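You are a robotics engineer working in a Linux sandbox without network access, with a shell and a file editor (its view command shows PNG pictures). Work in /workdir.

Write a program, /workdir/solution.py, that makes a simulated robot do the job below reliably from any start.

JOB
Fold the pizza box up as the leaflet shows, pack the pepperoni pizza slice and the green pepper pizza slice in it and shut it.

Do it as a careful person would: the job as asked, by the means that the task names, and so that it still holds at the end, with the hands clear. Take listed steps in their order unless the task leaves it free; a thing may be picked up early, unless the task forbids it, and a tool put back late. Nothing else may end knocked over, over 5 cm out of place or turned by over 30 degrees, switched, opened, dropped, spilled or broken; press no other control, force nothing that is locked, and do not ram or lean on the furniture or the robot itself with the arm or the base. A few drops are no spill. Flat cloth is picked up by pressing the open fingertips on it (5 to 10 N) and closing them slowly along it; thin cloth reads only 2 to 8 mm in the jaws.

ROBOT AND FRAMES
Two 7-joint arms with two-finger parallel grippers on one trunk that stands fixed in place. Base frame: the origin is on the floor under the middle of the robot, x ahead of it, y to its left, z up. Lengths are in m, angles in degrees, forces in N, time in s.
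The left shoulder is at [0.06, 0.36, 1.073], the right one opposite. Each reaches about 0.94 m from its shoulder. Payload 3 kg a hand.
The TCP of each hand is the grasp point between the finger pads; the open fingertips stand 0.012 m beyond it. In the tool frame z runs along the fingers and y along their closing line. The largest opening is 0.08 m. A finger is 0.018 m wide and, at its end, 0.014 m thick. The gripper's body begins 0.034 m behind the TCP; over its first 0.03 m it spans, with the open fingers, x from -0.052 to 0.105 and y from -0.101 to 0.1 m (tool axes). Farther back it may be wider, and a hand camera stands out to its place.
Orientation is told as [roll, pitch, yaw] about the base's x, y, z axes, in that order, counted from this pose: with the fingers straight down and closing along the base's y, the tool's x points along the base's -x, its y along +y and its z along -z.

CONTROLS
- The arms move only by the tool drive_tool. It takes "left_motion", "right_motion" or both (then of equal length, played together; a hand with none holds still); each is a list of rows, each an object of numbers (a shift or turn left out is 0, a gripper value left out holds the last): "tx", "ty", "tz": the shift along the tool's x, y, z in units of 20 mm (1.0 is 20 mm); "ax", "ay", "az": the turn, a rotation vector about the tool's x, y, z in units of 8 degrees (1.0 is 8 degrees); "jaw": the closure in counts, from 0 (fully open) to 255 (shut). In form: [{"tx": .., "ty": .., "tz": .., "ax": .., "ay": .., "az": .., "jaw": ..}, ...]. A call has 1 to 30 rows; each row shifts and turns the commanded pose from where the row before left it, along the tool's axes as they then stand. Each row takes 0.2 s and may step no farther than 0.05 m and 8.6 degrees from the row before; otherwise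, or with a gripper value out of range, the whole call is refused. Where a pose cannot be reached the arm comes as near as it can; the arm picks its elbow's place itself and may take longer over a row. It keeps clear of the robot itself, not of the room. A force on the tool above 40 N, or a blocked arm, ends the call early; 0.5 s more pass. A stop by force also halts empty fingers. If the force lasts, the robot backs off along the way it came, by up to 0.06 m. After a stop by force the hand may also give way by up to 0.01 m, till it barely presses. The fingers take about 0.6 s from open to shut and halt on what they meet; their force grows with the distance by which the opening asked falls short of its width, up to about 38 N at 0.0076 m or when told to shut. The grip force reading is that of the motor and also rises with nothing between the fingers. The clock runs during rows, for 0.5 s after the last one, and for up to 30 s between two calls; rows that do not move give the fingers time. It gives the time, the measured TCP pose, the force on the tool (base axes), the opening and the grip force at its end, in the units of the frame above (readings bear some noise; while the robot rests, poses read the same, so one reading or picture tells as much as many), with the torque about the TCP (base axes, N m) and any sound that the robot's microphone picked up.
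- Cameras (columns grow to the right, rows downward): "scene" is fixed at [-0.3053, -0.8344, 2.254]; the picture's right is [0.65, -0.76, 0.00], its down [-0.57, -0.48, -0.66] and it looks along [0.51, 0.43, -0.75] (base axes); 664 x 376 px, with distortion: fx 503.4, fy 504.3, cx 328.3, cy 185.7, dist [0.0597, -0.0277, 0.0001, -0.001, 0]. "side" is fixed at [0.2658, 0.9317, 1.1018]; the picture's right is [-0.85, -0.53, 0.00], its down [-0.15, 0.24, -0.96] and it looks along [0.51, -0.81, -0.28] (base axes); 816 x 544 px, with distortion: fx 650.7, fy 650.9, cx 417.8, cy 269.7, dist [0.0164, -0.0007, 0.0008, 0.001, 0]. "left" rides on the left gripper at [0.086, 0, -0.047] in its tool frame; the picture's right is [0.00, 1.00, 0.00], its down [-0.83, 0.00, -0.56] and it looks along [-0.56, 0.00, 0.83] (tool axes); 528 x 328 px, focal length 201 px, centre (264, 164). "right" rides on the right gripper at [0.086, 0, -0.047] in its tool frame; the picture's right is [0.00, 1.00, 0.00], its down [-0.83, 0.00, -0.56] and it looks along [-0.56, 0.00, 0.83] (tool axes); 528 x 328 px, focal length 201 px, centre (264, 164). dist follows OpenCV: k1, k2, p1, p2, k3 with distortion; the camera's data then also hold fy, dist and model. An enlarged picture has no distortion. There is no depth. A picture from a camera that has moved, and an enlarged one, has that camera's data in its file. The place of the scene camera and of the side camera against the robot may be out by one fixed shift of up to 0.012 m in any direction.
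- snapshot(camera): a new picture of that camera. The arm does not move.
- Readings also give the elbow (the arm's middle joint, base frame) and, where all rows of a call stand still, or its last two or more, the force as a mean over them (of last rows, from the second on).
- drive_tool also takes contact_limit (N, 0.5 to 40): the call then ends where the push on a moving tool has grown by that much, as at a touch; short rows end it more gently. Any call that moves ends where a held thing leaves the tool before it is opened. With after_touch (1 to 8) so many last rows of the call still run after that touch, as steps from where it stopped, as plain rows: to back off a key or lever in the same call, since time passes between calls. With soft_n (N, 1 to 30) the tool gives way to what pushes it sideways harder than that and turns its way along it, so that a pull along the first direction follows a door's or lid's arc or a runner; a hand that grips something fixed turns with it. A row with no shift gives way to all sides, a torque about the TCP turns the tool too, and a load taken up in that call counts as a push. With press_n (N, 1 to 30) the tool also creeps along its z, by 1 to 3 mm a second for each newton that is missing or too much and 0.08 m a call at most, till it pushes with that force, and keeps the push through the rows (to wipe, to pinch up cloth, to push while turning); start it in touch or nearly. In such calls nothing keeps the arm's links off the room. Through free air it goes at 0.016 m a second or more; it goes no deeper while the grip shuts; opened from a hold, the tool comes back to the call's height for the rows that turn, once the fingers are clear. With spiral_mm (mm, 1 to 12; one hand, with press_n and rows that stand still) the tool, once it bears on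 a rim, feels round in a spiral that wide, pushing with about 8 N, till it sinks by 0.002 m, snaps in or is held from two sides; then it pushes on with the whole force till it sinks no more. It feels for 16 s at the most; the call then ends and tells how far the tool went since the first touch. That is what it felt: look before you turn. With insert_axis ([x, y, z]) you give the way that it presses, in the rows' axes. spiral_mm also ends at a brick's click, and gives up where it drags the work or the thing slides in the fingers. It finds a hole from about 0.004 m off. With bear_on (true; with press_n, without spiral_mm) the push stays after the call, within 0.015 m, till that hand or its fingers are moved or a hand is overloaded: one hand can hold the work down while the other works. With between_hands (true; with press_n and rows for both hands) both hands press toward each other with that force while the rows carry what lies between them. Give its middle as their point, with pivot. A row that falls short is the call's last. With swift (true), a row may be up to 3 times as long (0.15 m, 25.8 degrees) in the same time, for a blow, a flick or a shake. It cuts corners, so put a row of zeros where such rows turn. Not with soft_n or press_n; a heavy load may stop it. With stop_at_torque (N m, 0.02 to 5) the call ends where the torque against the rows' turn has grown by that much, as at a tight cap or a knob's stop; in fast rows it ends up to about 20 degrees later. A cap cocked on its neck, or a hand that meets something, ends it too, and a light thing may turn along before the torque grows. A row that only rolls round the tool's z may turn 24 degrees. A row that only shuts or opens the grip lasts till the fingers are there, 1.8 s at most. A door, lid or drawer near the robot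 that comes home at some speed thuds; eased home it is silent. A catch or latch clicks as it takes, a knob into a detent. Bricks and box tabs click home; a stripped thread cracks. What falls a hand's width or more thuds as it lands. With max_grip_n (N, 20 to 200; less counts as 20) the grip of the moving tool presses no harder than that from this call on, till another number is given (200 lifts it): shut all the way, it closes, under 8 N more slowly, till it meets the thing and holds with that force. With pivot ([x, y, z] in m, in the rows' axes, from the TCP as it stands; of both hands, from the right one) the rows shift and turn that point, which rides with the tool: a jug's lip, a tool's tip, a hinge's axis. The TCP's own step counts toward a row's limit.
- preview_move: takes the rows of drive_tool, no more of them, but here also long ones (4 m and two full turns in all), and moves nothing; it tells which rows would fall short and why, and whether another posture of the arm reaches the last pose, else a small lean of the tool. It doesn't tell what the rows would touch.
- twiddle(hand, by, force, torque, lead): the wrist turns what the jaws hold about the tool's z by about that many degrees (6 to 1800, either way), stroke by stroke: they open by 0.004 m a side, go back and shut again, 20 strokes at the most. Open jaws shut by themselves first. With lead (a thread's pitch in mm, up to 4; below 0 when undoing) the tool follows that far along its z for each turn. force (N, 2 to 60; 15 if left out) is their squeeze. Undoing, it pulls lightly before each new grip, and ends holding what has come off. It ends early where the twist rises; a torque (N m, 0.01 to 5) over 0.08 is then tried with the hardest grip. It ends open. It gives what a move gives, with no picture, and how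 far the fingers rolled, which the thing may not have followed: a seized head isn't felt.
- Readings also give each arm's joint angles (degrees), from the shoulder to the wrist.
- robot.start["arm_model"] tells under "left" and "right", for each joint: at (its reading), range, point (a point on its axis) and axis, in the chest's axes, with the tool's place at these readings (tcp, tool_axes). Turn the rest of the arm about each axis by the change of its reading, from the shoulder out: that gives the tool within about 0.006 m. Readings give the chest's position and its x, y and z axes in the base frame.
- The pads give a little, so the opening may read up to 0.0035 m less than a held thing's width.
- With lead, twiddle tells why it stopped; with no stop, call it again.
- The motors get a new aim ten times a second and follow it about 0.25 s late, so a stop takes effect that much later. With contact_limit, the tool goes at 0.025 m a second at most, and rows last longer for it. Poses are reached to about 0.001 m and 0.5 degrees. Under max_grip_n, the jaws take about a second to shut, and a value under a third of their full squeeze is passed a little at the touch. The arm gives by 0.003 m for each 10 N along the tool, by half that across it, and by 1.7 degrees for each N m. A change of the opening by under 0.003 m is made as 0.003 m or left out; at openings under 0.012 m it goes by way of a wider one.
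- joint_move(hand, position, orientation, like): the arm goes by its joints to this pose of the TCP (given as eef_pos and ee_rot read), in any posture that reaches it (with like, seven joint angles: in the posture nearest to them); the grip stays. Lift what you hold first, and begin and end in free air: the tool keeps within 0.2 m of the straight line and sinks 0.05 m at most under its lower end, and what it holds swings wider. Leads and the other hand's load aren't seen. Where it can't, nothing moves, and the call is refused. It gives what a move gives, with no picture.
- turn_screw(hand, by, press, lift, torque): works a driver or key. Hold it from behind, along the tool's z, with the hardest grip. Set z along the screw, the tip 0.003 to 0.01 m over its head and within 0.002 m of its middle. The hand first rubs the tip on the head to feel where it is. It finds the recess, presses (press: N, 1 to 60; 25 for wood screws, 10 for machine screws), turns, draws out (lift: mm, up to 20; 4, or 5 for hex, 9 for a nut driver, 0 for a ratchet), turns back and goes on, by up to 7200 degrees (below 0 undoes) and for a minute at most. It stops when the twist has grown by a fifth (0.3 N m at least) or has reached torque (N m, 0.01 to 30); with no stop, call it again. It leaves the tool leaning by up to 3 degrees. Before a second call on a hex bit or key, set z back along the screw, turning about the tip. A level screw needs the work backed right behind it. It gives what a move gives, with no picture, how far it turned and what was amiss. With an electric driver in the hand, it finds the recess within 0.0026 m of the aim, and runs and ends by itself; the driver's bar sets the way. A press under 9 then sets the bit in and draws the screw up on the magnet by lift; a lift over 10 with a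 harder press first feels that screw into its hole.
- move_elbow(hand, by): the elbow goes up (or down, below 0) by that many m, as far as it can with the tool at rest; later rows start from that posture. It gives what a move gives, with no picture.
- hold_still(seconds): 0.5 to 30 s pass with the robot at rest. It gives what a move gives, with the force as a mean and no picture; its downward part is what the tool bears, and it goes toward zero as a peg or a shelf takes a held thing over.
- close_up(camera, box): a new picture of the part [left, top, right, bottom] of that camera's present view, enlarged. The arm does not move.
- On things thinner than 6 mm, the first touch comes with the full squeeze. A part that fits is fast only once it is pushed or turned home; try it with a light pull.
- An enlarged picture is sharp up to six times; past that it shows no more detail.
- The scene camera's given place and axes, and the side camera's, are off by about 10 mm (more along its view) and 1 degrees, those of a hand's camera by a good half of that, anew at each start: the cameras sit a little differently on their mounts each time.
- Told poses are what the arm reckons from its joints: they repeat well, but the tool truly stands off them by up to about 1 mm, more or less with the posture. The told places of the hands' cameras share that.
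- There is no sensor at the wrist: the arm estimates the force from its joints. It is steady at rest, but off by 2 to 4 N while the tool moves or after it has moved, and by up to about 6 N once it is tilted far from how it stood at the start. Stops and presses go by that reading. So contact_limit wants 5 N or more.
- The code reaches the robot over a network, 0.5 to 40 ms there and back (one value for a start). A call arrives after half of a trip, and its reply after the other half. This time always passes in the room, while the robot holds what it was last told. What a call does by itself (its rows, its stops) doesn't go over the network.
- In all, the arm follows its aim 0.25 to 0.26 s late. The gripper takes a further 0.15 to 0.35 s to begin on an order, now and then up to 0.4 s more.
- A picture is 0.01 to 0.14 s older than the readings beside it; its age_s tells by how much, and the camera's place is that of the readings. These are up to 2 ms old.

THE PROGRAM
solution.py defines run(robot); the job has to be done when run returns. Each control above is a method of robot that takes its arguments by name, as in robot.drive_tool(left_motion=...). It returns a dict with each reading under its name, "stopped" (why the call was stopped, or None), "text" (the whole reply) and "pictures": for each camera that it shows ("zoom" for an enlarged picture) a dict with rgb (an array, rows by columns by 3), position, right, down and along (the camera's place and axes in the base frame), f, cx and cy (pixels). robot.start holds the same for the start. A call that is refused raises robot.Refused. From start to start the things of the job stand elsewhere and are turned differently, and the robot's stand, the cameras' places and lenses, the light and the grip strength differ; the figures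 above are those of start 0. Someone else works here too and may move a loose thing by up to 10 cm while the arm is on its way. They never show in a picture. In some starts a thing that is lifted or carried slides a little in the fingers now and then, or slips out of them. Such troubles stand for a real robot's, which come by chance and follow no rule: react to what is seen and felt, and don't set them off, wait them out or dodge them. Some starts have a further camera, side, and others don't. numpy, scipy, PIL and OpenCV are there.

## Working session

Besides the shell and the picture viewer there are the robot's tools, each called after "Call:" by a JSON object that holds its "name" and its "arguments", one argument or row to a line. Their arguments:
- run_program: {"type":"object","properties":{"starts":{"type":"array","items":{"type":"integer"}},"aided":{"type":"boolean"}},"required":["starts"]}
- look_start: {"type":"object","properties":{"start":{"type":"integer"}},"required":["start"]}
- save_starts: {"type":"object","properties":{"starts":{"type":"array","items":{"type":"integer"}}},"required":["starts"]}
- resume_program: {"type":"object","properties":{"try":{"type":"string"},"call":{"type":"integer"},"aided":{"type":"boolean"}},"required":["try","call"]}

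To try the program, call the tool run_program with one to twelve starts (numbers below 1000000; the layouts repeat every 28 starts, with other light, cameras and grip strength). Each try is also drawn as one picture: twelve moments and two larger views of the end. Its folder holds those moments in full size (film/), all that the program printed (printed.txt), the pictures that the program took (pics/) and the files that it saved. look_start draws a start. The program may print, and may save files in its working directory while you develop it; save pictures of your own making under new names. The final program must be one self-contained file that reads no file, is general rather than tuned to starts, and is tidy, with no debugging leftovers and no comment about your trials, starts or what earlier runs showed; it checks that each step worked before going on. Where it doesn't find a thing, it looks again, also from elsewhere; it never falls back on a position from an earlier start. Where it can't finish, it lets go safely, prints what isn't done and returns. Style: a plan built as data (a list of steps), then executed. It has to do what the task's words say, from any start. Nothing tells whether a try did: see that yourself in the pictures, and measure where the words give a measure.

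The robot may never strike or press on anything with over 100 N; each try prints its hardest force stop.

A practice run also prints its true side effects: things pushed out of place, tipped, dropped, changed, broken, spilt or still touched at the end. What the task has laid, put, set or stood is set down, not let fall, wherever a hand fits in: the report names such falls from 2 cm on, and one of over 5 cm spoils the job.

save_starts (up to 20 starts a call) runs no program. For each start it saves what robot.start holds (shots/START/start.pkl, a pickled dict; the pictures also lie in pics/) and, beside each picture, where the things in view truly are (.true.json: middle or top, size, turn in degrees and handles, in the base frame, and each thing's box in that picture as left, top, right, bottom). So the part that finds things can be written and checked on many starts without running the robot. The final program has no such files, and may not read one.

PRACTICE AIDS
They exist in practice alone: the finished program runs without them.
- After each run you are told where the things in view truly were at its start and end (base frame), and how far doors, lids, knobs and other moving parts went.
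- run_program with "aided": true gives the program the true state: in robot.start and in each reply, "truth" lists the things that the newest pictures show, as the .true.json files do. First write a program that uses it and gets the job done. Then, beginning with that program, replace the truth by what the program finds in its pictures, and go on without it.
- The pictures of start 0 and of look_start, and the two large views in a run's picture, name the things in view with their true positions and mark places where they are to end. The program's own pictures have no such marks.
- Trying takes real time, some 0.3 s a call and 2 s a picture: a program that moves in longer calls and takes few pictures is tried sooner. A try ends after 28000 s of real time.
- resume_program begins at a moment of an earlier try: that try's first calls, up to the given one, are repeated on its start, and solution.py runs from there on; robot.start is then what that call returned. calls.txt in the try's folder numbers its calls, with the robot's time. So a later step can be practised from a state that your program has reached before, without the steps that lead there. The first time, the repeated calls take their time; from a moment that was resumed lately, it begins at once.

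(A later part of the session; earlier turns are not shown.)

```bash
cd /workdir; cat src/g_lid.py src/h_pack.py src/i_plan.py
```

```text
NEAR_PINCH, FAR_PINCH = Pinch("right", -1, -40, 90, 20), Pinch("left", 1, -20, 90, 0)
LID = ("back wall", "lid")
RAISED = {"back wall": 34.0, "lid": 4.0}
UNSURE_LID = {"back wall": 12.0, "lid": 4.0}


def lid_edge(box, angle, out=0.0):
    """The backs of the leaning fingers under the flap's edge, with the whole lid swung up by an angle."""
    low, lean = np.interp(angle, (10, 50, 90), (26, 24, 18)), np.interp(angle, (20, 60, 90), (30, 18, 5))
    at = (0, 96.5 + 270.5 * cos(angle) + 1.5 * sin(angle) - low * sin(lean) / cos(lean) + out, 1.5 + 270.5 * sin(angle) - low)
    return box.pose(at, grip(-90, (U, -lean)), (-9, 0, 12), 50)


def lid_poses(cell):
    return [(NEAR_PINCH.hand, NEAR_PINCH.pose(LOCAL)), ("left", lid_edge(LOCAL, 9, 40)), ("left", lid_edge(LOCAL, 94))]


def raise_lid(cell):
    """Tips the tray so that the other hand gets under the lid, which then swings the back wall up and lets it spring back."""
    rig, pinch, hand = cell.rig, NEAR_PINCH, "left"
    cell.aside(hand)
    pinch.take(cell)
    box, start = cell.box, max(cell.angle(*LID) - 5, 9)
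    cell.travel(hand, lid_edge(box, start, 40).shifted(60 * Z), [lid_edge(box, 94)])
    tips = [pinch.pose(box.turned(vec(0, -98, 0), U, angle)) for angle in range(0, 13, 2)]
    rig.play({pinch.hand: tips})
    rig.move(hand, lid_edge(box, start, 30), lid_edge(box, start), step=10)
    rig.play({pinch.hand: tips[::-1]})
    pinch.press(cell, 8)
    rig.move(hand, *(lid_edge(box, angle) for angle in np.arange(start + 1, 96, 3)))
    rig.wait(8)
    note(cell, hand, "up")
    rig.move(hand, *(lid_edge(box, angle) for angle in range(90, 34, -5)), lid_edge(box, 40, 40).shifted(40 * Z))
    cell.folds.update(RAISED)
    pinch.release(cell)
    cell.look(pinch.hand, UNSURE_LID, [swung(8)])


# The lid's rims: where the jaws take each, how they point, and how far it is bent to stay half folded.
RIM_GRIPS = {"flap": ((5, 349), tool(-(cos(20) * V + sin(20) * U), U), 113.0),
             "right wing": ((102, 282), tool(-(cos(70) * V + sin(70) * U), V), 100.0),
             "left wing": ((-102, 282), tool(-(cos(70) * V - sin(70) * U), V), 100.0)}


def rim_pose(box, folds, name, angle, gap=None):
    at, R, _ = RIM_GRIPS[name]
    return panel(box, name, {**folds, name: angle}).pose((*at, 1.5), R, gap=gap)


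def rim_poses(cell, name, pinch):
    poses = [rim_pose(LOCAL, cell.folds, name, angle).back(off) for angle, off in ((0, 60), (50, 0), (60, 60), (110, 0))]
    return [(pinch.hand, pinch.pose(LOCAL))] + [(other(pinch.hand), pose) for pose in poses]


def bend_rim(cell, name, pinch):
    """One hand holds the tray while the other takes a wing or the flap by its faces and bends it past square."""
    rig, hand, over, start = cell.rig, other(pinch.hand), RIM_GRIPS[name][2], cell.angle(name)
    cell.aside(hand)
    pinch.take(cell)
    pinch.press(cell, 8)

    def at(angle, gap=None):
        return rim_pose(cell.box, cell.folds, name, angle, gap)

    cell.travel(hand, at(start, 70).back(60), [at(over / 2), at(over)])
    rig.move(hand, at(start), step=15)
    rig.jaws(hand, 0, 7)
    note(cell, hand, "pinch")
    if not 0.8 < rig.gap(hand) < 6:
        raise Trouble("the jaws missed the %s" % name)
    rig.move(hand, *(at(angle) for angle in np.linspace(start, over, 20)))
    rig.wait(8)
    note(cell, hand, "over")
    if rig.gap(hand) < 0.8:
        raise Trouble("the %s slipped out of the jaws" % name)
    rig.move(hand, *(at(angle) for angle in np.linspace(over, 0.58 * over, 7)))
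    rig.jaws(hand, 30, 4)
    rig.move(hand, rig.aim[hand].back(60), step=20)
    cell.folds[name] = 0.58 * over
    cell.park(hand)
    pinch.release(cell)
    cell.look(pinch.hand, {**UNSURE_LID, name: 15.0}, [{name: start}])


def swung(angle):
    """The folds of the back wall and lid when the lid has been swung up by an angle in all."""
    wall = np.interp(angle, (0, 97, 115, 125), (0, 84, 89, 90))
    return {"back wall": wall, "lid": angle - wall}


def cradle(box, s, angle, rest):
    """The shut fingers against a wing's outer face, pressing it the squarer the farther the lid has swung."""
    share = np.interp(angle, (80, 112), (0, 1))
    wing, R = rest + (93 - rest) * share, turn(V, -97 * s) @ turn(U, 15) @ tool(Z, -s * U)
    normal = vec(s * sin(wing), 0, -cos(wing))
    spot = min((vec(x, y, 12) for x in (-9, 9) for y in (-14, 14)), key=lambda corner: R @ corner @ normal)
    at = vec(s * (87 + 24 * cos(wing) - 1.5 * min(1, 3 * share)), 283, 1.5 + 24 * sin(wing)) + 1.5 * normal
    return panel(box, "lid", swung(angle)).pose(at, R, spot, 0)


def tuck_poses(cell):
    poses = [(hand, cradle(LOCAL, s, angle, 58).back(off)) for hand, s in zip(HANDS, (1, -1)) for angle, off in ((30, 40), (90, 0), (152, 15))]
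    return poses + [("right", block_pose(LOCAL, 35)), ("left", astride(LOCAL, 62, 80, 22, 20))]


def tuck_wings(cell, end=152.0):
    """Both hands swing the lid over by its wings and squeeze these so that they go down inside the side walls."""
    rig, signs = cell.rig, {"left": 1, "right": -1}
    cell.inspect("left", UNSURE_LID)
    start = cell.angle(*LID) - 8

    def at(hand, angle):
        return cradle(cell.box, signs[hand], angle, cell.folds[SIDES[signs[hand]] + " wing"])

    for hand in HANDS:
        cell.travel(hand, at(hand, start).back(40), [at(hand, 90), at(hand, end)], 30)
    rig.play({hand: rig.line(hand, [at(hand, start)], 12) for hand in HANDS})
    for stop in (80, 112, 130, 140, 146, end):
        if stop > start:
            rig.play({hand: [at(hand, angle) for angle in np.arange(stop, start, -2.5)[::-1]] for hand in HANDS})
            start = stop
            for hand in HANDS: note(cell, hand, stop)
    rig.wait(5)
    cell.folds.update(swung(end), **{"left wing": 88.0, "right wing": 88.0})
    rig.play({hand: rig.line(hand, [at(hand, end).back(15)], 5) for hand in HANDS})
    rig.play({hand: rig.line(hand, [at(hand, end).back(60).shifted(160 * Z)], 25) for hand in HANDS})
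    cell.park("right")
    cell.inspect("left", {"back wall": 5.0, "lid": 12.0, "flap": 8.0}, [swung(100), swung(125)])


def block_pose(box, out=0.0, z=30.0):
    """The fingertips behind the back wall, so that the box cannot slide back."""
    return box.pose((0, 98 + out, z), grip(-90, (U, -28)), (-9, 0, 12), 70)


def astride(box, lid, gap, beyond, lean):
    """One finger on the lid and the other before its flap, a distance beyond the flap's crease."""
    R = turn(U, lean) @ tool(Z, U)
    at = (0, 327.7 + beyond, gap * sin(lean))
    return panel(box, "lid", {"back wall": 90.0, "lid": lid}).pose(at, R, (0, np.sign(R[1, 1]) * gap / 2, 12), gap)


def shut_lid(cell):
    """Draws the flap in with one finger, while the other presses the lid down till the flap is behind the front wall."""
    rig, hand, blocker = cell.rig, "left", "right"
    cell.inspect(hand, {"lid": 5.0})
    box, start = cell.box, min(cell.angle(*LID) - 94, 62)
    cell.aside(hand)
    cell.travel(blocker, block_pose(box, 35, 160))
    rig.move(blocker, block_pose(box, 35, 110), block_pose(box, 15))
    rig.move(blocker, block_pose(box, 0.5), step=5)
    keys = [(start, 80, 22, 20), (66, 80, 21, 20), (68, 50, -6.5, 20), (76, 50, -6.5, 20), (82, 50, -6.5, 20), (83, 60, 4, 12), (88, 60, 0, 0)]
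    cell.travel(hand, astride(box, *keys[0]).shifted(110 * Z), [astride(box, *keys[-1])])
    rig.move(hand, astride(box, *keys[0]), step=15)
    for pair in zip(keys, keys[1:]):
        rig.move(hand, *(astride(box, *key) for key in between(pair, (1.5, 5, 5, 2))), step=4)
        note(cell, hand, pair[1])
    rig.wait(5)
    cell.folds.update({"back wall": 90.0, "lid": 90.0, "flap": 90.0})
    rig.shift(hand, 12 * Z, step=4)
    rig.shift(hand, 120 * Z)
    cell.park(hand)
    rig.move(blocker, block_pose(box, 20), block_pose(box, 35, 130), step=15)
    cell.park(blocker)
    cell.inspect(hand, {"back wall": 5.0, "lid": 12.0}, [{**swung(angle), "flap": 65.0} for angle in (145, 165)])


PLACES = (47.0, -31.0)
LEVELS = (BOARD, 0.0, CARD)


class Clasp:
    """The right hand's light hold on a slice, by its long sides."""

    hand = "right"

    def __init__(self, yaw, along=0.0, lean=0.0, tilt=0.0):
        self.yaw, self.along, self.lean, self.tilt = yaw, along, lean, tilt
        self.name, self.rest = None, None

    def pose(self, where, up=0.0, gap=None):
        """The jaws across a slice, their lowest corner a little above what it lies on."""
        R = grip(self.yaw, (U, self.lean), (V, self.tilt))
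        drop = (R @ (vec(0, 0, 12) - lowest(R, 66)))[2]
        return where.pose((0, self.along, drop + up + (1.5 if self.tilt else 3.5) - SLICE), R, gap=gap)

    def spare(self, cell, where):
        pose = self.pose(where)
        return cell.rig.arms[self.hand].spare(pose.p, pose.R[:, 2])

    def take(self, cell, name, then):
        """Comes down over a slice and closes gently, till the jaws just bear on it."""
        rig, seen = cell.rig, cell.slices[name]
        cell.travel(self.hand, self.pose(seen, 70, 76), [self.pose(seen), self.pose(then)])
        where, score = find_slice(cell.view(cell.shoot(self.hand)), name, seen.origin, 20)
        print("SLICE take", where.origin, where.yaw, score, slicerr(cell, name, where))
        if score < MATCH or np.linalg.norm(where.origin - seen.origin) > 12 or abs(wrap(where.yaw - seen.yaw)) > 10:
            raise Trouble("the %s slice has been moved" % name)
        rig.move(self.hand, self.pose(where, 25), self.pose(where), step=12)
        rig.settle(self.hand, self.pose(where))
        cell.hold, self.name, self.rest = self, name, where
        for gap in (64, 60, 56.5, 53):
            rig.jaws(self.hand, gap, 4)
        note(cell, self.hand, "clasp")
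        return where

    def carry(self, cell, *poses, **speed):
        """Moves the slice along. If it slips out, notes where to look for it."""
        cell.rig.patience = 0
        try:
            cell.rig.move(self.hand, *poses, **speed)
        except Stopped as stop:
            if "held thing" in str(stop):
                self.lose(cell)
            raise
        finally:
            cell.rig.patience = PATIENCE

    def lose(self, cell):
        where = cell.slices[self.name]
        cell.hold, cell.slices[self.name] = None, Frame((*cell.rig.pose(self.hand).p[:2], where.origin[2]), where.yaw)

    def slid(self, cell):
        """Looks at the slice in the jaws. Gives how far along it they hold it."""
        pose = cell.rig.pose(self.hand)
        found, score = find_slice(cell.view(cell.shoot(self.hand)), self.name, pose.p + Z * (SLICE - 15.5), 50)
        across, along, _ = Frame(found.origin, pose.R @ grip(self.yaw).T).local(pose.p)
        print("SLICE in hand %.1f %.1f %.2f" % (across, along, score), slicerr(cell, self.name, found))
        if score < MATCH or abs(across) > 8:
            self.lose(cell)
            raise Trouble("the %s slice is not in the jaws" % self.name)
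        return along

    def release(self, cell):
        """Sets the slice down where it may rest, and lets go."""
        rig, low = cell.rig, self.pose(self.rest)
        height = max(0, rig.aim[self.hand].p[2] - low.p[2])
        self.carry(cell, low.shifted(Z * height), low.shifted(Z * min(height, 7)), step=12, angle=6)
        self.carry(cell, low, step=3)
        cell.hold, cell.slices[self.name] = None, self.rest
        note(cell, self.hand, "down")
        rig.jaws(self.hand, 60, 4)
        rig.shift(self.hand, 65 * Z, step=20)


def sight_slice(cell, name):
    """Looks at a slice from nearby, and from farther off and other sides if it is not there any more."""
    hand = Clasp.hand
    for height, radius, swing in ((130, 60, 0), (240, 200, 0), (130, 60, 0), (280, 450, 35), (130, 60, 35), (280, 450, -35), (130, 60, -35)):
        known = cell.slices[name].origin
        yaw = np.degrees(np.arctan2(*(known - cell.rig.arms[hand].points[1])[1::-1]))
        cell.travel(hand, cell.within(hand, Pose(known + height * Z, grip(yaw + swing), 80)))
        shot = cell.view(cell.shoot(hand))
        found, score = max((find_slice(shot, name, vec(*known[:2], TABLE + SLICE + level), radius) for level in LEVELS[:2]), key=lambda each: each[1])
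        print("SLICE", name, found.origin, found.yaw, score, slicerr(cell, name, found))
        if score > MATCH:
            cell.slices[name] = found
            if radius < 100:
                return found
    raise Trouble("the %s slice is not to be seen" % name)


def upright_clasp(cell, where):
    return Clasp(min((-90, 90), key=lambda yaw: abs(wrap(where.yaw + yaw - 40))))


def fetch_slice(cell, name):
    """Takes a far slice by its near end with a leaning hand, and draws it along the board to where the hand can stand over it."""
    where, shoulder = cell.slices[name], cell.rig.arms[Clasp.hand].points[1]
    near = np.sign(where.local(shoulder)[1])
    clasps = [Clasp(90 * near, along * near, -lean * near, tilt) for along in (25, 45) for lean in range(10, 36, 5) for tilt in (-6, 0, 6)]
    clasp = min(clasps, key=lambda each: lack(each.spare(cell, where), 25, 5) + abs(each.lean) / 20 + abs(each.tilt) / 3 + abs(each.along) / 50)
    vacated = next(iter(cell.packed.values()), where).origin
    toward = (shoulder - where.origin) * (1, 1, 0)
    for share in np.linspace(0, 1, 11):
        goal = Frame(where.origin + share * (vacated - where.origin) * (1, 1, 0) + 22 * toward / np.linalg.norm(toward), where.yaw)
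        if Clasp(90).spare(cell, goal) > 30:
            break
    print("FETCH", clasp.__dict__, clasp.spare(cell, where), goal.origin, Clasp(90).spare(cell, goal))
    where = clasp.take(cell, name, goal)
    clasp.carry(cell, clasp.pose(where, 3), clasp.pose(goal, 3), step=8)
    clasp.rest = goal
    clasp.release(cell)


def slice_place(box, v, yaw=90):
    """Where a slice is to lie in the box, turned so that a clasp's jaws close along the box."""
    return Frame(box.point(0, v, CARD + SLICE + 0.7), box.yaw - yaw)


def pack_poses(cell):
    return [(Clasp.hand, Clasp(90).pose(slice_place(LOCAL, v))) for v in PLACES[len(cell.packed):]]


def pack_slice(cell):
    """Lays the nearer of the slices that are left into the box, and sees that it lies there."""
    rig, hand, v = cell.rig, Clasp.hand, PLACES[len(cell.packed)]
    name = max((each for each in SLICES if each not in cell.packed), key=lambda each: Clasp(90).spare(cell, cell.slices[each]))
    cell.aside(other(hand))
    for _ in range(3):
        where = sight_slice(cell, name)
        if Clasp(90).spare(cell, where) > 5:
            break
        fetch_slice(cell, name)
    clasp = upright_clasp(cell, where)

    def above(up, at=v, gap=None):
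        return clasp.pose(slice_place(cell.box, at, clasp.yaw), up, gap)

    where = clasp.take(cell, name, slice_place(cell.box, v, clasp.yaw))
    clasp.carry(cell, clasp.pose(where, 12), step=4)
    clasp.carry(cell, clasp.pose(where, TABLE + SLICE + 74 - where.origin[2]), step=12)
    clasp.carry(cell, above(68, min(v, 10)), step=25, angle=6)
    cell.look(hand)
    clasp.along = clasp.slid(cell)
    clasp.rest = slice_place(cell.box, v, clasp.yaw)
    clasp.release(cell)
    rig.move(hand, above(130, v - 30, 80), step=20)
    found, score = find_slice(cell.view(cell.shoot(hand)), name, cell.box.point(0, v, CARD + SLICE), 40)
    print("SLICE placed", name, cell.box.local(found.origin), found.yaw, score, slicerr(cell, name, found))
    if score < MATCH or np.abs(cell.box.local(found.origin)[:2] - (0, v)).max() > 25:
        raise Trouble("the %s slice does not lie in the box" % name)
    cell.packed[name] = where
    if len(cell.packed) == len(SLICES):
        cell.room.low = BOARD


# A step: what it does, the test of its being done, the hands' poses on the box and a place of the box that suits them,
# and the shapes in which a failed attempt may leave the box.
Step = namedtuple("Step", "words action done poses handy shapes", defaults=(None, None, ()))
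ATTEMPTS = 4
ACROSS, ASLANT, FACING = (630, 100, 2), (620, 150, 20), (640, 120, 80)


def sides_up(count):
    return lambda cell: sum(cell.angle(SIDES[s] + " side") >= UPRIGHT - 8 * (cell.angle(*ears(1)) > 60) for s in SIDES) >= count


def folded(least, *names):
    return lambda cell: cell.angle(*names) >= least


def ears_step(words, e):
    return Step(words, partial(fold_ears, e=e), lambda cell: min(map(cell.angle, ears(e))) > 60, partial(ear_poses, e=e), ACROSS, ear_shapes(e))


def rim_step(name, pinch, handy):
    return Step("bend the lid's " + name, partial(bend_rim, name=name, pinch=pinch), folded(35, name),
                partial(rim_poses, name=name, pinch=pinch), handy, [{name: angle} for angle in (0, 30, 60)])


SIDE_SHAPES = [{SIDES[s] + " side": angle} for s in SIDES for angle in (15, 40, 80)]
LID_SHAPES = [swung(angle) for angle in range(40, 181, 20)]
PLAN = [
    Step("find the box and the slices", lambda cell: cell.survey(), lambda cell: cell.room is not None),
    Step("gauge the left camera", lambda cell: cell.calibrate("left"), lambda cell: "left" in cell.calibrated),
    Step("fold up one side", fold_side, sides_up(1), shapes=SIDE_SHAPES),
    Step("fold up the other side", fold_side, sides_up(2), side_poses, ACROSS, SIDE_SHAPES),
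    Step("gauge the right camera", lambda cell: cell.calibrate("right"), lambda cell: "right" in cell.calibrated),
    ears_step("fold in the back ears", 1),
    ears_step("fold in the front ears", -1),
    Step("roll the front wall over the ears and lock it", roll_front, folded(85, "inner wall"), front_poses, ACROSS),
    Step("raise the back wall and the lid", raise_lid, folded(24, *LID), lid_poses, ASLANT, [swung(angle) for angle in (0, 20, 40)]),
    rim_step("flap", NEAR_PINCH, ASLANT),
    rim_step("right wing", NEAR_PINCH, FACING),
    rim_step("left wing", FAR_PINCH, FACING),
    Step("pack one slice", pack_slice, lambda cell: len(cell.packed) > 0, pack_poses, FACING),
    Step("pack the other slice", pack_slice, lambda cell: len(cell.packed) > 1, pack_poses, FACING),
    Step("swing the lid over with its wings inside", tuck_wings, folded(135, *LID), tuck_poses, FACING, LID_SHAPES),
    Step("shut the lid with its flap inside", shut_lid, folded(173, *LID), shapes=LID_SHAPES),
]


def retreat(cell):
    """Backs both hands away from the work; one that holds something goes last, and sets it down first."""
    rig = cell.rig

    def back_off(hand):
        if rig.aim[hand].p[2] < TABLE + 280:
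            rig.jaws(hand, max(rig.gap(hand), 30) if rig.gap(hand) > 0.8 else 0)
            rig.move(hand, rig.aim[hand].back(45), step=10)

    def rise(hand):
        rig.shift(hand, Z * max(0, TABLE + 300 - rig.aim[hand].p[2]), step=25)

    for hand in sorted(HANDS, key=lambda each: cell.hold is not None and cell.hold.hand == each):
        let_go = (lambda _: cell.hold.release(cell)) if cell.hold and cell.hold.hand == hand else back_off
        for action in (let_go, rise, cell.park):
            try:
                action(hand)
            except (Trouble, rig.robot.Refused) as trouble:
                print("While backing off: %s." % trouble)


def execute(cell, plan):
    """Does the first step that is not done, till none is left or one has failed too often. Gives the steps left."""
    attempts = Counter()
    while True:
        left = [step for step in plan if not step.done(cell)]
        if not left or attempts[left[0].words] == ATTEMPTS:
            return left
        step, cell.rig.patience = left[0], PATIENCE
        attempts[step.words] += 1
        begin(cell, step)
        try:
            if attempts[step.words] > 1 and cell.room:
                cell.relocate(None, step.shapes)
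            if not step.done(cell):
                if step.poses and cell.angle(*LID) < 70:
                    arrange(cell, step.poses(cell), [each.poses(cell) for each in left[1:] if each.handy == step.handy], step.handy)
                step.action(cell)
        except (Trouble, cell.rig.robot.Refused) as trouble:
            print("Could not %s: %s." % (step.words, trouble))
            retreat(cell)


def run(robot):
    cell = Cell(robot)
    left = execute(cell, PLAN)
    retreat(cell)
    print("Not done: %s." % "; ".join(step.words for step in left) if left else "The box is folded, packed and shut.")
```

```bash
cd /workdir; cat dev/e34.py; ls runs | tail -12; cat runs/072*/log.txt | cut -c1-200 | head -120
```

```text
def run(robot):
    global VERBOSE, STOP_AT
    VERBOSE=1
    T={t['name']:t for t in robot.start['truth']}
    y=round(1000*T['pizza box']['centre'][1])
    if y in(301,249):
        STOP_AT='other side'
        try: _run(robot)
        except Enough: pass
        return
    c=Cell(robot); r=c.rig; c.box=Frame((*(1000*np.array(T['pizza box']['centre'][:2])),740),0)
    nm='pepperoni pizza slice'; h='right'
    asks={87:(53,52.5,52,52,52),213:(52.3,51.5,51),119:(50,48,0)}[y]
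    for ask in asks:
        c.shoot(h); t=r.T[nm]; W=Frame((*(1000*np.array(t['centre'][:2])),766),t['yaw']); k=upright_clasp(c,W)
        c.travel(h,k.pose(W,70,76)); r.move(h,k.pose(W,25),k.pose(W),step=12); r.settle(h,k.pose(W))
        for g in(64,60,56.5,ask): r.jaws(h,g,4)
        note(c,h,'ask %s'%ask); r.move(h,k.pose(W,15),step=4); out=[]
        for i in range(3):
            r.call('snapshot',camera=h); out.append((1000*np.array(r.T[nm]['centre'])-r.pose(h).p)[2]); 
            if i<2: r.wait(5)
        note(c,h,'held',out); print(r.T[nm]['size'])
        r.move(h,k.pose(W),step=4); r.jaws(h,62,4); r.shift(h,90*Z)
068_start1
069_start1
070_start1
071_start0
071_start16
071_start21
071_start3
072_start1
072_start16
072_start2
072_start21
072_start6
  9 ask 53 r [ -24.1 -378.    15.4] e [-0.4  0.4  0.5] F [-0.  1.  1.] w 51.5 2 
  15 held r [ -6.3  -9.5 -12.5] e [0.1 0.  0. ] F [ 2.  1. -1.] w 51.9 2 
[0.054, 0.13, 0.018]
  27 ask 52.5 r [ -24.1 -380.    15.9] e [0.  0.1 0.6] F [0. 2. 0.] w 52.6 1 
  33 held r [ -7.5  -8.4 -10.4] e [-0.2  0.4 -0.1] F [ 2.  1. -4.] w 53.0 2 
[0.054, 0.13, 0.018]
  45 ask 52 r [ -24.9 -381.9   15. ] e [-0.3 -0.6  0. ] F [ 1. -0.  0.] w 51.9 1 
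  51 held r [-6.6 -6.5 -6.5] e [ 0.1 -0.2  0. ] F [ 2.  1. -2.] w 53.0 3 
[0.054, 0.13, 0.018]
  63 ask 52 r [ -24.8 -382.5   15.9] e [-0.3 -0.1  0.6] F [1. 0. 0.] w 51.1 1 
  69 held r [ -6.6  -9.4 -12.4] e [-0.4 -0.3 -0.1] F [ 0.  0. -2.] w 51.9 3 
[0.054, 0.13, 0.018]
  81 ask 52 r [ -26.2 -382.2   16.6] e [-0.4 -0.1  0.7] F [1. 1. 2.] w 51.5 2 
  87 held r [-7.4 -9.4 -9.4] e [ 0.1  0.  -0.1] F [ 0.  1. -2.] w 51.1 1 
[0.054, 0.13, 0.018]
STATE 8 gauge the left camera
CAL 20 left [ 5.9  2.1  9.3 -0.4 -0.   0.5] err [-2.   0.1  0.2]
STATE 20 fold up one side
LOOK 22 l [569. 302.  -8.] moved 1.0 err [-1.6  0.9  0.2] [113   0]  | 
  29 pressed l [ 48.1   0.1 -45.6   2.7] e [ 2.9  0.2 10.7] F [ 1.  1. 28.] w 79.8 0 
  30 -2 80 76 l [ 48.   -0.1 -43.8   2.5] e [1.4 0.4 9.3] F [-3.  1. 24.] w 77.9 8 
  31 0 79 75 l [ 47.6  -0.  -43.8   2.4] e [1.2 0.4 7.8] F [-4.  1. 20.] w 77.5 10 
  32 3 79 74 l [ 47.5   3.8 -43.6   2.1] e [1.2 0.3 8.9] F [-7.  0. 23.] w 77.1 10 
  33 6 79 74 l [ 47.1   7.5 -43.5   1.5] e [1.  0.3 8.9] F [-8.  0. 23.] w 76.8 11 
  34 9 78 74 l [ 46.1  10.8 -44.1   1. ] e [1.3 0.4 8.6] F [-8.  1. 22.] w 76.8 9 
  35 11 77 73 l [ 44.9  14.2 -44.1   0.6] e [1.3 0.1 8.7] F [-9.  2. 23.] w 76.0 12 
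  36 14 76 72 l [ 43.7  17.6 -44.2   0.4] e [1.2 0.3 8.8] F [-8.  3. 23.] w 75.6 9 
  37 16 75 72 l [ 41.8  21.5 -44.    0.1] e [1.2 0.1 9.2] F [-10.   0.  28.] w 74.5 12 
  38 19 74 71 l [ 39.4  25.6 -44.2   0.4] e [1.  0.3 8.7] F [-8.  1. 24.] w 73.3 8 
  40 11 78 82 l [ 44.3  14.8 -47.7   0.9] e [2.7 0.3 7. ] F [-1.  2. 20.] w 79.0 0 
MERIT [116 116]
LOOK 43 l [576. 302.  -7.] moved 3.6 err [-1.7  0.5  0. ] [116   0] Lside=15 | Lside=14
  49 pressed l [ 47.7   0.2 -45.7   2.8] e [ 3.4  0.3 10.7] F [-1.  1. 27.] w 79.4 0 
  50 -1 78 74 l [ 46.5   0.3 -42.4   2.7] e [0.9 0.1 9.3] F [-3. -1. 25.] w 74.9 7 
  51 1 78 73 l [ 45.8   1.2 -43.1   2.4] e [1.1 0.3 8.2] F [-7.  1. 20.] w 74.9 5 
  52 4 77 72 l [ 44.8   4.9 -43.2   1.8] e [1.5 0.  9.2] F [-7.  2. 24.] w 74.1 10 
  53 6 76 72 l [ 44.    8.  -43.4   1.4] e [1.2 0.1 8.7] F [-7.  3. 24.] w 73.7 7 
  54 9 75 72 l [ 43.   11.3 -43.4   1. ] e [0.9 0.2 8.5] F [-6.  2. 21.] w 73.0 5 
  55 11 74 71 l [ 41.6  14.2 -43.5   0.7] e [1.  0.2 8.9] F [-8. -2. 23.] w 72.2 3 
  56 14 72 70 l [ 39.4  17.7 -43.9   0.4] e [1.4 0.5 9.2] F [-8.  1. 23.] w 71.1 8 
  57 16 71 69 l [ 37.6  20.7 -43.8   0.2] e [1.2 0.5 9.4] F [-9.  0. 23.] w 69.9 4 
  58 18 69 67 l [ 35.2  23.8 -44.2   0.4] e [1.3 0.1 9.9] F [-9.  0. 27.] w 68.8 6 
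  59 21 67 65 l [ 31.5  27.5 -44.4   0.8] e [1.6 0.1 9.9] F [-9. -1. 28.] w 66.5 7 
  60 23 65 63 l [ 28.7  29.9 -44.4   1. ] e [0.9 0.  8.9] F [-7. -2. 25.] w 64.6 5 
  61 25 63 61 l [ 24.8  32.7 -44.3   1.3] e [1.2 0.2 9.1] F [-7. -0. 24.] w 61.9 5 
STOP 63 drive_tool stopped in row 4 (left hand): the force on the tool passed its limit at 40 N (the readings are from after the stop); the commanded pose is now the measured one
Could not fold up one side: stopped in row 4 (left hand): the force on the tool passed its limit at 40 N (the readings are from after the stop); the commanded pose is now the measured one.
STATE 69 fold up one side
MERIT [189 189 188 181 189 189 -35]
LOOK 71 l [583. 301.  -8.] moved 7.2 err [-1.3  1.5  0.2] [189   0] Lside=35 | Lside=34
LOOK 73 l [582. 301.  -7.] moved 0.9 err [-1.5  0.9  0.4] [114   0] Lside=36 | Lside=34
  79 pressed l [ 48.1   0.1 -45.7   2.7] e [2.7 0.6 9.2] F [ 5. -1. 25.] w 79.8 0 
  80 1 69 67 l [ 39.2   1.7 -41.7   2.1] e [-1.1  0.8  7. ] F [-7. -3. 20.] w 66.9 0 
  81 5 65 64 l [ 34.9   6.  -41.7   1.6] e [-0.8  0.9  7.7] F [-9.  1. 21.] w 62.7 0 
  82 12 58 57 l [ 24.9  12.7 -42.8   0.8] e [0.7 1.  7.2] F [-6.  0. 20.] w 54.7 0 
  83 16 51 49 l [ 17.   15.5 -43.4   0.2] e [1.1 0.8 7.4] F [-5.  1. 19.] w 48.3 0 
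  84 19 44 42 l [ 10.   16.5 -43.4   0.1] e [1.  1.1 8.2] F [-7. -1. 24.] w 41.8 0 
  85 21 37 35 l [  2.3  16.2 -43.2   0.1] e [0.9 1.1 8. ] F [-7.  1. 24.] w 34.2 0 
  86 23 29 28 l [ -3.8  15.4 -43.1   0.3] e [0.1 0.8 7.9] F [-7. -1. 24.] w 28.1 0 
  87 25 22 21 l [-11.   14.8 -43.3   0.4] e [0.2 0.7 7.8] F [-9.  0. 26.] w 21.3 0 
  88 26 19 17 l [-13.8  15.1 -43.6   1. ] e [-0.5  0.8  7.7] F [-8.  0. 24.] w 19.0 7 
  89 26 19 13 l [-15.6  14.3 -42.3   1.6] e [-0.3  0.7  7.2] F [-6.  0. 22.] w 15.6 11 
  90 held l [-16.3  14.4 -42.7   1.9] e [0.3 0.7 7.4] F [-4.  0. 22.] w 15.2 9 
  91 19 44 44 l [  7.3  19.6 -48.    1.7] e [2.6 0.5 5.1] F [ 5.  1. 12.] w 44.1 0 
MERIT [167  31]
LOOK 94 l [587. 301.  -8.] moved 4.9 err [-1.4  1.9  0.1] [167   0] Lside=84 | Lside=84
STATE 94 fold up the other side
  9 ask 52.3 r [ -52.4 -465.6   15.2] e [ 0.2 -0.4  0.2] F [-1. -0. -1.] w 52.5 2 
  15 held r [ -6.7  -8.7 -10.7] e [0.  0.3 0.2] F [-2.  1. -4.] w 52.5 2 
[0.054, 0.13, 0.018]
  27 ask 51.5 r [ -51.1 -466.3   14.9] e [-0.1 -0.7  0.1] F [-1. -2. -0.] w 50.8 2 
  33 held r [ -6.3  -8.2 -12.2] e [ 0.2  0.  -0.3] F [-2. -0. -2.] w 50.8 2 
[0.054, 0.13, 0.018]
STOP 45 drive_tool stopped in row 4 (right hand): the held thing left the tool; the commanded pose is now the measured one
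  47 ask 51 r [ -49.9 -465.2   15.5] e [ 0.3 -0.2  0.5] F [-2.  0.  1.] w 50.8 3 
  53 held r [ -6.9  -9.8 -11.8] e [-0.2 -0.2 -0.7] F [-2. -1. -1.] w 50.8 2 
[0.054, 0.13, 0.018]
STATE 8 gauge the left camera
CAL 19 left [  3.1  -2.1 -11.7   0.1   0.7  -0.6] err [-0.6  1.8  0.1]
STATE 19 fold up one side
LOOK 21 l [644. 251.   3.] moved 0.6 err [-0.1  2.1  0.1] [133   0]  | 
  28 pressed l [ 48.7   0.8 -45.1   3.6] e [ 4.  -0.7 11.5] F [-2.  3. 27.] w 79.9 0 
  29 -2 80 76 l [ 48.5   0.7 -42.1   3.5] e [ 2.  -0.7 10.3] F [-6.  1. 26.] w 76.6 2 
  30 0 79 74 l [ 48.1   1.2 -42.2   3.4] e [ 1.8 -0.7  8.7] F [-8.  2. 21.] w 76.3 9 
  31 3 79 73 l [ 48.    4.4 -42.1   3. ] e [ 1.8 -1.   9.4] F [-9.  4. 22.] w 76.1 8 
  32 6 79 72 l [ 47.3   8.1 -42.2   2.5] e [ 2.  -0.9  9.8] F [-9.  1. 23.] w 75.6 14 
  33 9 78 72 l [ 46.6  11.6 -42.3   2.1] e [ 1.9 -0.9  9.6] F [-10.   2.  24.] w 75.4 12 
  34 11 77 72 l [ 45.5  14.7 -42.4   1.3] e [ 1.8 -0.9  8.9] F [-9.  3. 25.] w 74.9 11 
  35 14 76 72 l [ 44.1  18.5 -42.6   1.2] e [ 1.6 -0.9  8.7] F [-8.  1. 23.] w 74.4 8 
  36 16 75 71 l [ 42.3  22.3 -42.7   1. ] e [ 1.7 -0.9  9.2] F [-12.  -0.  24.] w 73.7 6 
  37 19 74 69 l [ 40.   26.1 -42.8   1.1] e [ 1.8 -0.7  9.5] F [-11.  -0.  25.] w 72.5 10 
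  39 11 78 82 l [ 45.6  15.5 -46.3   1.6] e [ 3.  -1.1  7.6] F [-6. -1. 21.] w 79.0 0 
MERIT [130 130]
LOOK 42 l [650. 251.   3.] moved 3.5 err [-0.1  2.2  0.1] [130   0] Lside=14 | Lside=14
  48 pressed l [ 48.8   0.6 -45.1   3.4] e [ 4.2 -1.1 11.5] F [-3.  1. 28.] w 79.9 0 
  49 -1 78 74 l [ 46.5   0.6 -41.9   3.4] e [ 2.1 -1.1  9.6] F [-7.  1. 26.] w 74.4 2 
  50 1 78 72 l [ 46.2   1.7 -42.    3.1] e [ 1.7 -1.1  8.2] F [-8.  0. 22.] w 74.2 9 
  51 4 77 72 l [ 45.3   5.4 -42.    2.6] e [ 1.8 -0.9  8.7] F [-9.  1. 23.] w 73.4 8 
  52 6 76 72 l [ 44.6   8.8 -42.2   2.2] e [ 1.8 -0.8  8.9] F [-9. -0. 23.] w 73.0 6 
  53 9 75 71 l [ 43.4  11.7 -42.5   1.6] e [ 1.8 -0.9  8.5] F [-7.  0. 20.] w 72.5 4 
  54 11 74 70 l [ 42.   14.9 -42.5   1.6] e [ 2.1 -0.9  9.8] F [-12.   2.  25.] w 71.5 7 
  55 14 72 70 l [ 40.5  18.  -42.6   1.1] e [ 1.7 -1.   9.1] F [-11.   1.  25.] w 70.8 4 
  56 16 71 69 l [ 38.4  20.9 -43.    0.9] e [ 1.5 -1.1  8.6] F [-9.  1. 22.] w 69.8 1 
  57 19 69 67 l [ 35.8  24.2 -43.1   1. ] e [ 1.9 -1.1  9.5] F [-12.   1.  28.] w 68.2 4 
  58 21 67 65 l [ 32.6  27.6 -43.2   1.2] e [ 1.6 -1.2  8.7] F [-12.   2.  26.] w 66.2 4 
  59 23 65 63 l [ 29.7  30.  -43.2   1.3] e [ 1.2 -0.9  8.1] F [-8.  0. 24.] w 64.3 4 
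  60 26 63 61 l [ 26.   33.  -43.4   1.5] e [ 1.7 -1.   8.8] F [-10.  -1.  27.] w 62.2 3 
  62 18 70 74 l [ 35.6  26.  -47.5   1.4] e [ 2.8 -1.2  6.5] F [-5. -1. 17.] w 72.7 0 
MERIT [123 123]
LOOK 65 l [655. 251.   3.] moved 4.9 err [-0.6  1.9  0.2] [123   0] Lside=35 | Lside=34
  71 pressed l [ 48.2   0.8 -45.2   3.6] e [ 4.4 -0.9 10.3] F [ 2. -1. 24.] w 79.4 0 
  72 1 69 68 l [ 39.3   2.4 -41.2   3.1] e [ 0.7 -1.2  8.4] F [-11.  -1.  22.] w 66.5 0 
  73 5 65 64 l [ 34.6   7.5 -41.4   2.4] e [ 1.2 -1.2  8.6] F [-9.  2. 20.] w 62.2 0 
  74 12 58 57 l [ 27.3  13.8 -43.2   1.3] e [ 1.6 -0.9  8.1] F [-10.  -0.  22.] w 57.6 0 
  75 16 51 49 l [ 17.9  16.2 -42.9   0.7] e [ 2.  -0.9  7.4] F [-6. -1. 20.] w 48.7 0 
  76 19 44 42 l [ 10.5  17.9 -42.9   0.8] e [ 2.2 -0.9  8.5] F [-9. -2. 20.] w 42.0 0 
  77 21 37 35 l [  2.6  17.  -42.9   0.8] e [ 2.8 -1.   9.2] F [-5. -0. 24.] w 34.3 0 
  78 23 29 28 l [ -4.6  15.9 -43.1   0.7] e [ 2.7 -0.8  8.7] F [-7.  1. 24.] w 27.4 0 
  79 25 22 21 l [-11.   15.3 -42.8   0.9] e [ 2.  -1.   8.4] F [-8.  1. 25.] w 20.9 2 
  80 26 19 17 l [-13.5  15.2 -43.    1.1] e [ 1.2 -0.8  8.1] F [-12.   0.  23.] w 18.7 6 
```

```bash
cd /workdir; for d in runs/070_start1 runs/071_start3 runs/071_start21; do echo == $d; tail -40 $d/log.txt | cut -c1-220; done; ls runs/070_start1 | head -30
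```

```text
== runs/070_start1
LOOK 319 l [630. 110.  80.] moved 0.5 err [-0.8 -1.1  0.1] [131   0] bwall=28 flap=66 lid=11 | bwall=26 lid=12
LOOK 325 r [627. 112.  80.] moved 3.9 err [0.7 2.2 0.3] [132   1] bwall=28 flap=66 lid=11 | bwall=26 lid=12
MERIT [np.int64(125), np.int64(125)]
LOOK 344 r [626. 112.  81.] moved 1.7 err [0.3 2.8 0.3] [127   1] bwall=28 flap=66 lid=11 Rwing=58 | bwall=25 lid=14
STATE 344 bend the lid's left wing
LOOK 350 l [630. 111.  80.] moved 4.3 err [ 0.6 -0.9 -0. ] [113   2] bwall=29 flap=66 lid=11 Rwing=59 | bwall=25 lid=14 Rwing=57
MERIT [np.int64(136), np.int64(136)]
LOOK 369 l [628. 111.  80.] moved 1.9 err [-0.2  0.1  0. ] [136   0] bwall=36 flap=66 Lwing=58 lid=10 Rwing=59 | bwall=28 lid=13 Rwing=57
STATE 369 pack one slice
SLICE pepperoni [ 618.4 -291.2  766. ] -114.00000000000001 0.7862959504127502 err [-0.9  0.   5.   1. ]
SLICE take [ 619.3 -291.6  766. ] -114.00000000000001 0.7400289177894592 err [-0.9  1.   5.   1. ]
LOST 389 right [60 17] bwall=28 Lwing=58 lid=13
Could not pack one slice: the box is not where it was.
STATE 398 pack one slice
LOOK 400 l [632. 110.  80.] moved 4.3 err [-1.1 -4.1  0.2] [187  15] bwall=31 flap=66 Lwing=58 lid=7 Rwing=59 | bwall=28 Lwing=58 lid=13 flap=66 Rwing=57
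SLICE green pepper [ 759.6 -366.5  766. ] -120.00000000000001 0.7229341268539429 err [-0.7  0.2  5.  -0. ]
SLICE take [ 760.4 -367.   766. ] -120.00000000000001 0.6886070966720581 err [-0.7  1.2  5.  -0. ]
LOST 418 right [63 14] bwall=28 Lwing=58 lid=13
Could not pack one slice: the box is not where it was.
STATE 427 pack one slice
LOOK 429 l [631. 110.  81.] moved 1.1 err [-1.3 -3.   0.2] [191  10] bwall=29 flap=66 Lwing=58 lid=5 Rwing=61 | bwall=28 lid=13 flap=66 Rwing=57
SLICE pepperoni [653.8 125.4 754. ] -13.500000000000034 0.33491620421409607 err [-395.4 -135.7   -7.   100.5]
SLICE pepperoni [675.3 304.7 766. ] -70.50000000000001 0.3724230229854584 err [-568.  -189.     5.    43.5]
SLICE pepperoni [635.4 128.4 754. ] -54.00000000000003 0.328061044216156 err [-390.7 -153.8   -7.    60. ]
SLICE pepperoni [984.6 355.8 766. ] 59.99999999999999 0.40030181407928467 err [-740.4   72.8    5.   174. ]
SLICE pepperoni [647.6 124.  754. ] -22.500000000000004 0.32979464530944824 err [-391.6 -140.8   -7.    91.5]
SLICE pepperoni [ 607.7 -255.1  754. ] 59.99999999999999 0.4617822766304016 err [-29.1 -23.1  -7.  174. ]
SLICE pepperoni [629.4 129.7 754. ] -56.99999999999999 0.33517149090766907 err [-389.4 -159.8   -7.    57. ]
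Could not pack one slice: the pepperoni slice is not to be seen.
STATE 456 pack one slice
LOOK 458 l [629. 111.  80.] moved 2.4 err [-0.9 -1.3  0. ] [195  10] bwall=29 flap=66 Lwing=58 lid=6 Rwing=59 | bwall=28 Lwing=58 lid=13 flap=66 Rwing=57
SLICE pepperoni [626.8 124.1 766. ] -55.500000000000014 0.32806694507598877 err [-383.2 -159.8    5.    58.5]
SLICE pepperoni [676.3 305.1 766. ] -72.00000000000001 0.3723718822002411 err [-568.6 -188.3    5.    42. ]
SLICE pepperoni [634.  128.7 754. ] -54.00000000000003 0.32893991470336914 err [-390.3 -155.1   -7.    60. ]
SLICE pepperoni [983.5 355.9 766. ] 58.5 0.4245086908340454 err [-740.    71.8    5.   172.5]
SLICE pepperoni [653.3 123.  754. ] -13.500000000000034 0.3304767608642578 err [-392.9 -135.2   -7.   100.5]
SLICE pepperoni [ 607.7 -255.1  754. ] 59.99999999999999 0.4591648280620575 err [-29.1 -23.1  -7.  174. ]
SLICE pepperoni [629.7 130.4 754. ] -55.500000000000014 0.3349316418170929 err [-390.1 -159.8   -7.    58.5]
Could not pack one slice: the pepperoni slice is not to be seen.
Not done: pack one slice; pack the other slice; swing the lid over with its wings inside; shut the lid with its flap inside.
== runs/071_start3
STATE 409 pack one slice
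SLICE pepperoni [ 739.  -216.1  766. ] -96.00000000000001 0.8184189200401306 err [-1.   1.9  5.  -1. ]
SLICE take [ 740.  -216.2  766. ] -94.50000000000001 0.7679504156112671 err [-1.1  2.9  5.   0.5]
LOOK 429 r [660.  45.  82.] moved 3.3 err [-3.2 -1.   0.2] [44  0] bwall=33 flap=66 Lwing=58 lid=4 Rwing=58 | bwall=34 Lwing=58 lid=4
SLICE in hand 0.2 25.0 0.54 err [ -1.4 -20.8   8.3 179. ]
Could not pack one slice: the pepperoni slice is not in the jaws.
SOUND 436 heard: thud
STATE 436 pack one slice
SOUND 437 heard: thud
LOOK 438 l [663.  47.  82.] moved 3.7 err [-1.3 -3.7  0. ] [174   0] bwall=35 flap=66 Lwing=58 lid=4 Rwing=58 | bwall=34 Lwing=58 lid=4 flap=66 Rwing=57
SLICE pepperoni [653.6  58.1 766. ] -58.5 0.333563894033432 err [-558.1  256.6  757.    31.5]
SLICE pepperoni [791.7 217.2 754. ] 81.0 0.3566294014453888 err [-717.2  394.7  745.   171. ]
SLICE pepperoni [657.1  60.1 754. ] -58.5 0.3324144184589386 err [-560.1  260.1  745.    31.5]
SLICE pepperoni [1003.2  101.   754. ] 82.5 0.3838987350463867 err [-601.   606.2  745.   172.5]
SLICE pepperoni [677.8  60.2 754. ] -23.999999999999996 0.3390805423259735 err [-560.2  280.8  745.    66. ]
SLICE pepperoni [ 763.  -188.9  766. ] -99.00000000000001 0.4341323971748352 err [-311.1  366.   757.    -9. ]
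SLICE pepperoni [655.1  64.3 754. ] -56.99999999999999 0.3406369984149933 err [-564.3  258.1  745.    33. ]
Could not pack one slice: the pepperoni slice is not to be seen.
STATE 465 pack one slice
LOOK 467 l [663.  47.  82.] moved 0.6 err [-0.7 -3.4 -0.1] [175   0] bwall=36 flap=66 Lwing=58 lid=4 Rwing=58 | bwall=34 lid=4 flap=66 Rwing=57
SLICE pepperoni [658.   59.5 754. ] -59.99999999999999 0.33329540491104126 err [-559.5  261.   745.    30. ]
SLICE pepperoni [793.9 215.  754. ] 82.5 0.35193246603012085 err [-715.   396.9  745.   172.5]
SLICE pepperoni [658.4  59.8 754. ] -59.99999999999999 0.33211374282836914 err [-559.8  261.4  745.    30. ]
SLICE pepperoni [1003.  100.  754.] 82.5 0.39301198720932007 err [-600.   606.   745.   172.5]
SLICE pepperoni [663.8  63.6 754. ] -55.500000000000014 0.33697107434272766 err [-563.6  266.8  745.    34.5]
SLICE pepperoni [ 759.1 -188.3  766. ] -99.00000000000001 0.43441471457481384 err [-311.7  362.1  757.    -9. ]
SLICE pepperoni [653.4  63.5 754. ] -55.500000000000014 0.3416765630245209 err [-563.5  256.4  745.    34.5]
Could not pack one slice: the pepperoni slice is not to be seen.
STATE 494 pack one slice
LOOK 496 l [663.  47.  82.] moved 0.4 err [-0.8 -3.8 -0.1] [175   0] bwall=37 flap=66 Lwing=58 lid=4 Rwing=58 | bwall=34 lid=4 flap=66 Rwing=57
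SLICE pepperoni [658.   59.5 754. ] -59.99999999999999 0.33252206444740295 err [-559.5  261.   745.    30. ]
SLICE pepperoni [850.7 129.9 754. ] -31.500000000000032 0.36180540919303894 err [-629.9  453.7  745.    58.5]
SLICE pepperoni [657.1  59.  754. ] -59.99999999999999 0.3325633108615875 err [-559.   260.1  745.    30. ]
SLICE pepperoni [327. 532. 766.] 85.5 0.391234815120697 err [-1032.    -70.    757.    175.5]
SLICE pepperoni [678.3  58.9 754. ] -23.999999999999996 0.3361224830150604 err [-558.9  281.3  745.    66. ]
SLICE pepperoni [ 760.1 -188.5  766. ] -99.00000000000001 0.4329345226287842 err [-311.5  363.1  757.    -9. ]
SLICE pepperoni [654.3  64.1 754. ] -55.500000000000014 0.3399920165538788 err [-564.1  257.3  745.    34.5]
Could not pack one slice: the pepperoni slice is not to be seen.
Not done: pack one slice; pack the other slice; swing the lid over with its wings inside; shut the lid with its flap inside.
TIMES 876 85 {'joint_move': 149, 'njoint_move': 82, 'snapshot': 40, 'nsnapshot': 76, 'drive_tool': 493, 'ndrive_tool': 353, 'hold_still': 92, 'nhold_still': 14}
== runs/071_start21
STATE 411 pack one slice
SLICE green pepper [ 840.4 -216.5  766. ] 169.5 0.7692007422447205 err [-1.4  0.3  5.  -0.5]
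SLICE take [ 840.1 -212.9  766. ] 169.5 0.7521066665649414 err [-0.5 -3.2  5.  -0.5]
LOOK 431 r [628. 111.  81.] moved 6.3 err [-0.4 -4.9  0.1] [91  0] bwall=35 flap=66 Lwing=58 Rwing=58 | bwall=35 Rwing=57
SLICE in hand 2.3 53.0 0.45 err [ -2.7 -55.7  13.9 175.5]
Could not pack one slice: the green pepper slice is not in the jaws.
SOUND 438 heard: thud
STATE 438 pack one slice
SOUND 439 heard: thud
LOOK 440 l [628. 113.  81.] moved 2.9 err [ 2.1 -4.4  0.3] [175   0] bwall=36 flap=66 Lwing=58 Rwing=59 | bwall=35 flap=65 Rwing=57
SLICE green pepper [650.4 125.7 754. ] -12.000000000000037 0.4285012185573578 err [ 625.7 -253.4  745.  -102. ]
SLICE green pepper [590.3 110.6 766. ] 171.0 0.43537038564682007 err [ 610.6 -193.3  757.    81. ]
SLICE green pepper [650.4 125.8 754. ] -13.500000000000034 0.42586684226989746 err [ 625.8 -253.4  745.  -103.5]
SLICE green pepper [297.5 366.3 754. ] 59.99999999999999 0.4622701108455658 err [866.3  99.5 745.  -30. ]
SLICE green pepper [651.1 124.1 754. ] -13.500000000000034 0.4379081726074219 err [ 624.1 -254.1  745.  -103.5]
SLICE green pepper [903.5 163.2 766. ] 88.5 0.4645287096500397 err [ 663.2 -506.5  757.    -1.5]
SLICE green pepper [649.9 125.9 754. ] -12.000000000000037 0.43323054909706116 err [ 625.9 -252.9  745.  -102. ]
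Could not pack one slice: the green pepper slice is not to be seen.
STATE 467 pack one slice
LOOK 469 l [627. 113.  81.] moved 1.2 err [ 1.7 -3.5  0.2] [178   0] bwall=37 flap=66 Lwing=58 Rwing=60 | bwall=35 flap=65 Rwing=57
SLICE green pepper [649.7 124.9 754. ] -13.500000000000034 0.43212881684303284 err [ 624.9 -252.7  745.  -103.5]
SLICE green pepper [650.9 123.6 754. ] -15.00000000000004 0.435148149728775 err [ 623.6 -253.9  745.  -105. ]
SLICE green pepper [649.7 124.9 754. ] -13.500000000000034 0.4314403831958771 err [ 624.9 -252.7  745.  -103.5]
SLICE green pepper [296.6 366.8 754. ] 59.99999999999999 0.4624563455581665 err [866.8 100.4 745.  -30. ]
SLICE green pepper [651.1 124.1 754. ] -12.000000000000037 0.4398747384548187 err [ 624.1 -254.1  745.  -102. ]
SLICE green pepper [916.  163.2 754. ] 88.5 0.47947824001312256 err [ 663.2 -519.   745.    -1.5]
SLICE green pepper [648.9 126.1 754. ] -10.500000000000034 0.4350517988204956 err [ 626.1 -251.9  745.  -100.5]
Could not pack one slice: the green pepper slice is not to be seen.
STATE 496 pack one slice
LOOK 498 l [626. 114.  81.] moved 1.0 err [ 2.2 -2.8  0.2] [181   0] bwall=37 flap=66 Lwing=58 Rwing=61 | bwall=35 flap=65 Rwing=57
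SLICE green pepper [649.7 124.9 754. ] -13.500000000000034 0.4296155571937561 err [ 624.9 -252.7  745.  -103.5]
SLICE green pepper [651.1 124.6 754. ] -15.00000000000004 0.43015751242637634 err [ 624.6 -254.1  745.  -105. ]
SLICE green pepper [649.7 124.9 754. ] -13.500000000000034 0.430401086807251 err [ 624.9 -252.7  745.  -103.5]
SLICE green pepper [292.3 598.4 766. ] 88.5 0.4605819284915924 err [1098.4  104.7  757.    -1.5]
SLICE green pepper [650.9 123.1 754. ] -13.500000000000034 0.43972089886665344 err [ 623.1 -253.9  745.  -103.5]
SLICE green pepper [927.8 326.5 754. ] 106.5 0.475294828414917 err [ 826.5 -530.8  745.    16.5]
SLICE green pepper [648.6 124.6 754. ] -12.000000000000037 0.43409109115600586 err [ 624.6 -251.6  745.  -102. ]
Could not pack one slice: the green pepper slice is not to be seen.
Not done: pack one slice; pack the other slice; swing the lid over with its wings inside; shut the lid with its flap inside.
TIMES 881 89 {'joint_move': 156, 'njoint_move': 84, 'snapshot': 42, 'nsnapshot': 77, 'drive_tool': 481, 'ndrive_tool': 352, 'hold_still': 94, 'nhold_still': 14}
calls.txt
film
film.png
log.txt
pics
printed.txt
shot007.pkl
shot008.pkl
shot011.pkl
shot013.pkl
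shot015.pkl
shot017.pkl
shot019.pkl
shot021.pkl
shot042.pkl
shot065.pkl
shot086.pkl
shot088.pkl
shot109.pkl
shot132.pkl
shot153.pkl
shot156.pkl
shot158.pkl
shot160.pkl
shot162.pkl
shot165.pkl
shot172.pkl
shot178.pkl
shot189.pkl
shot192.pkl
```

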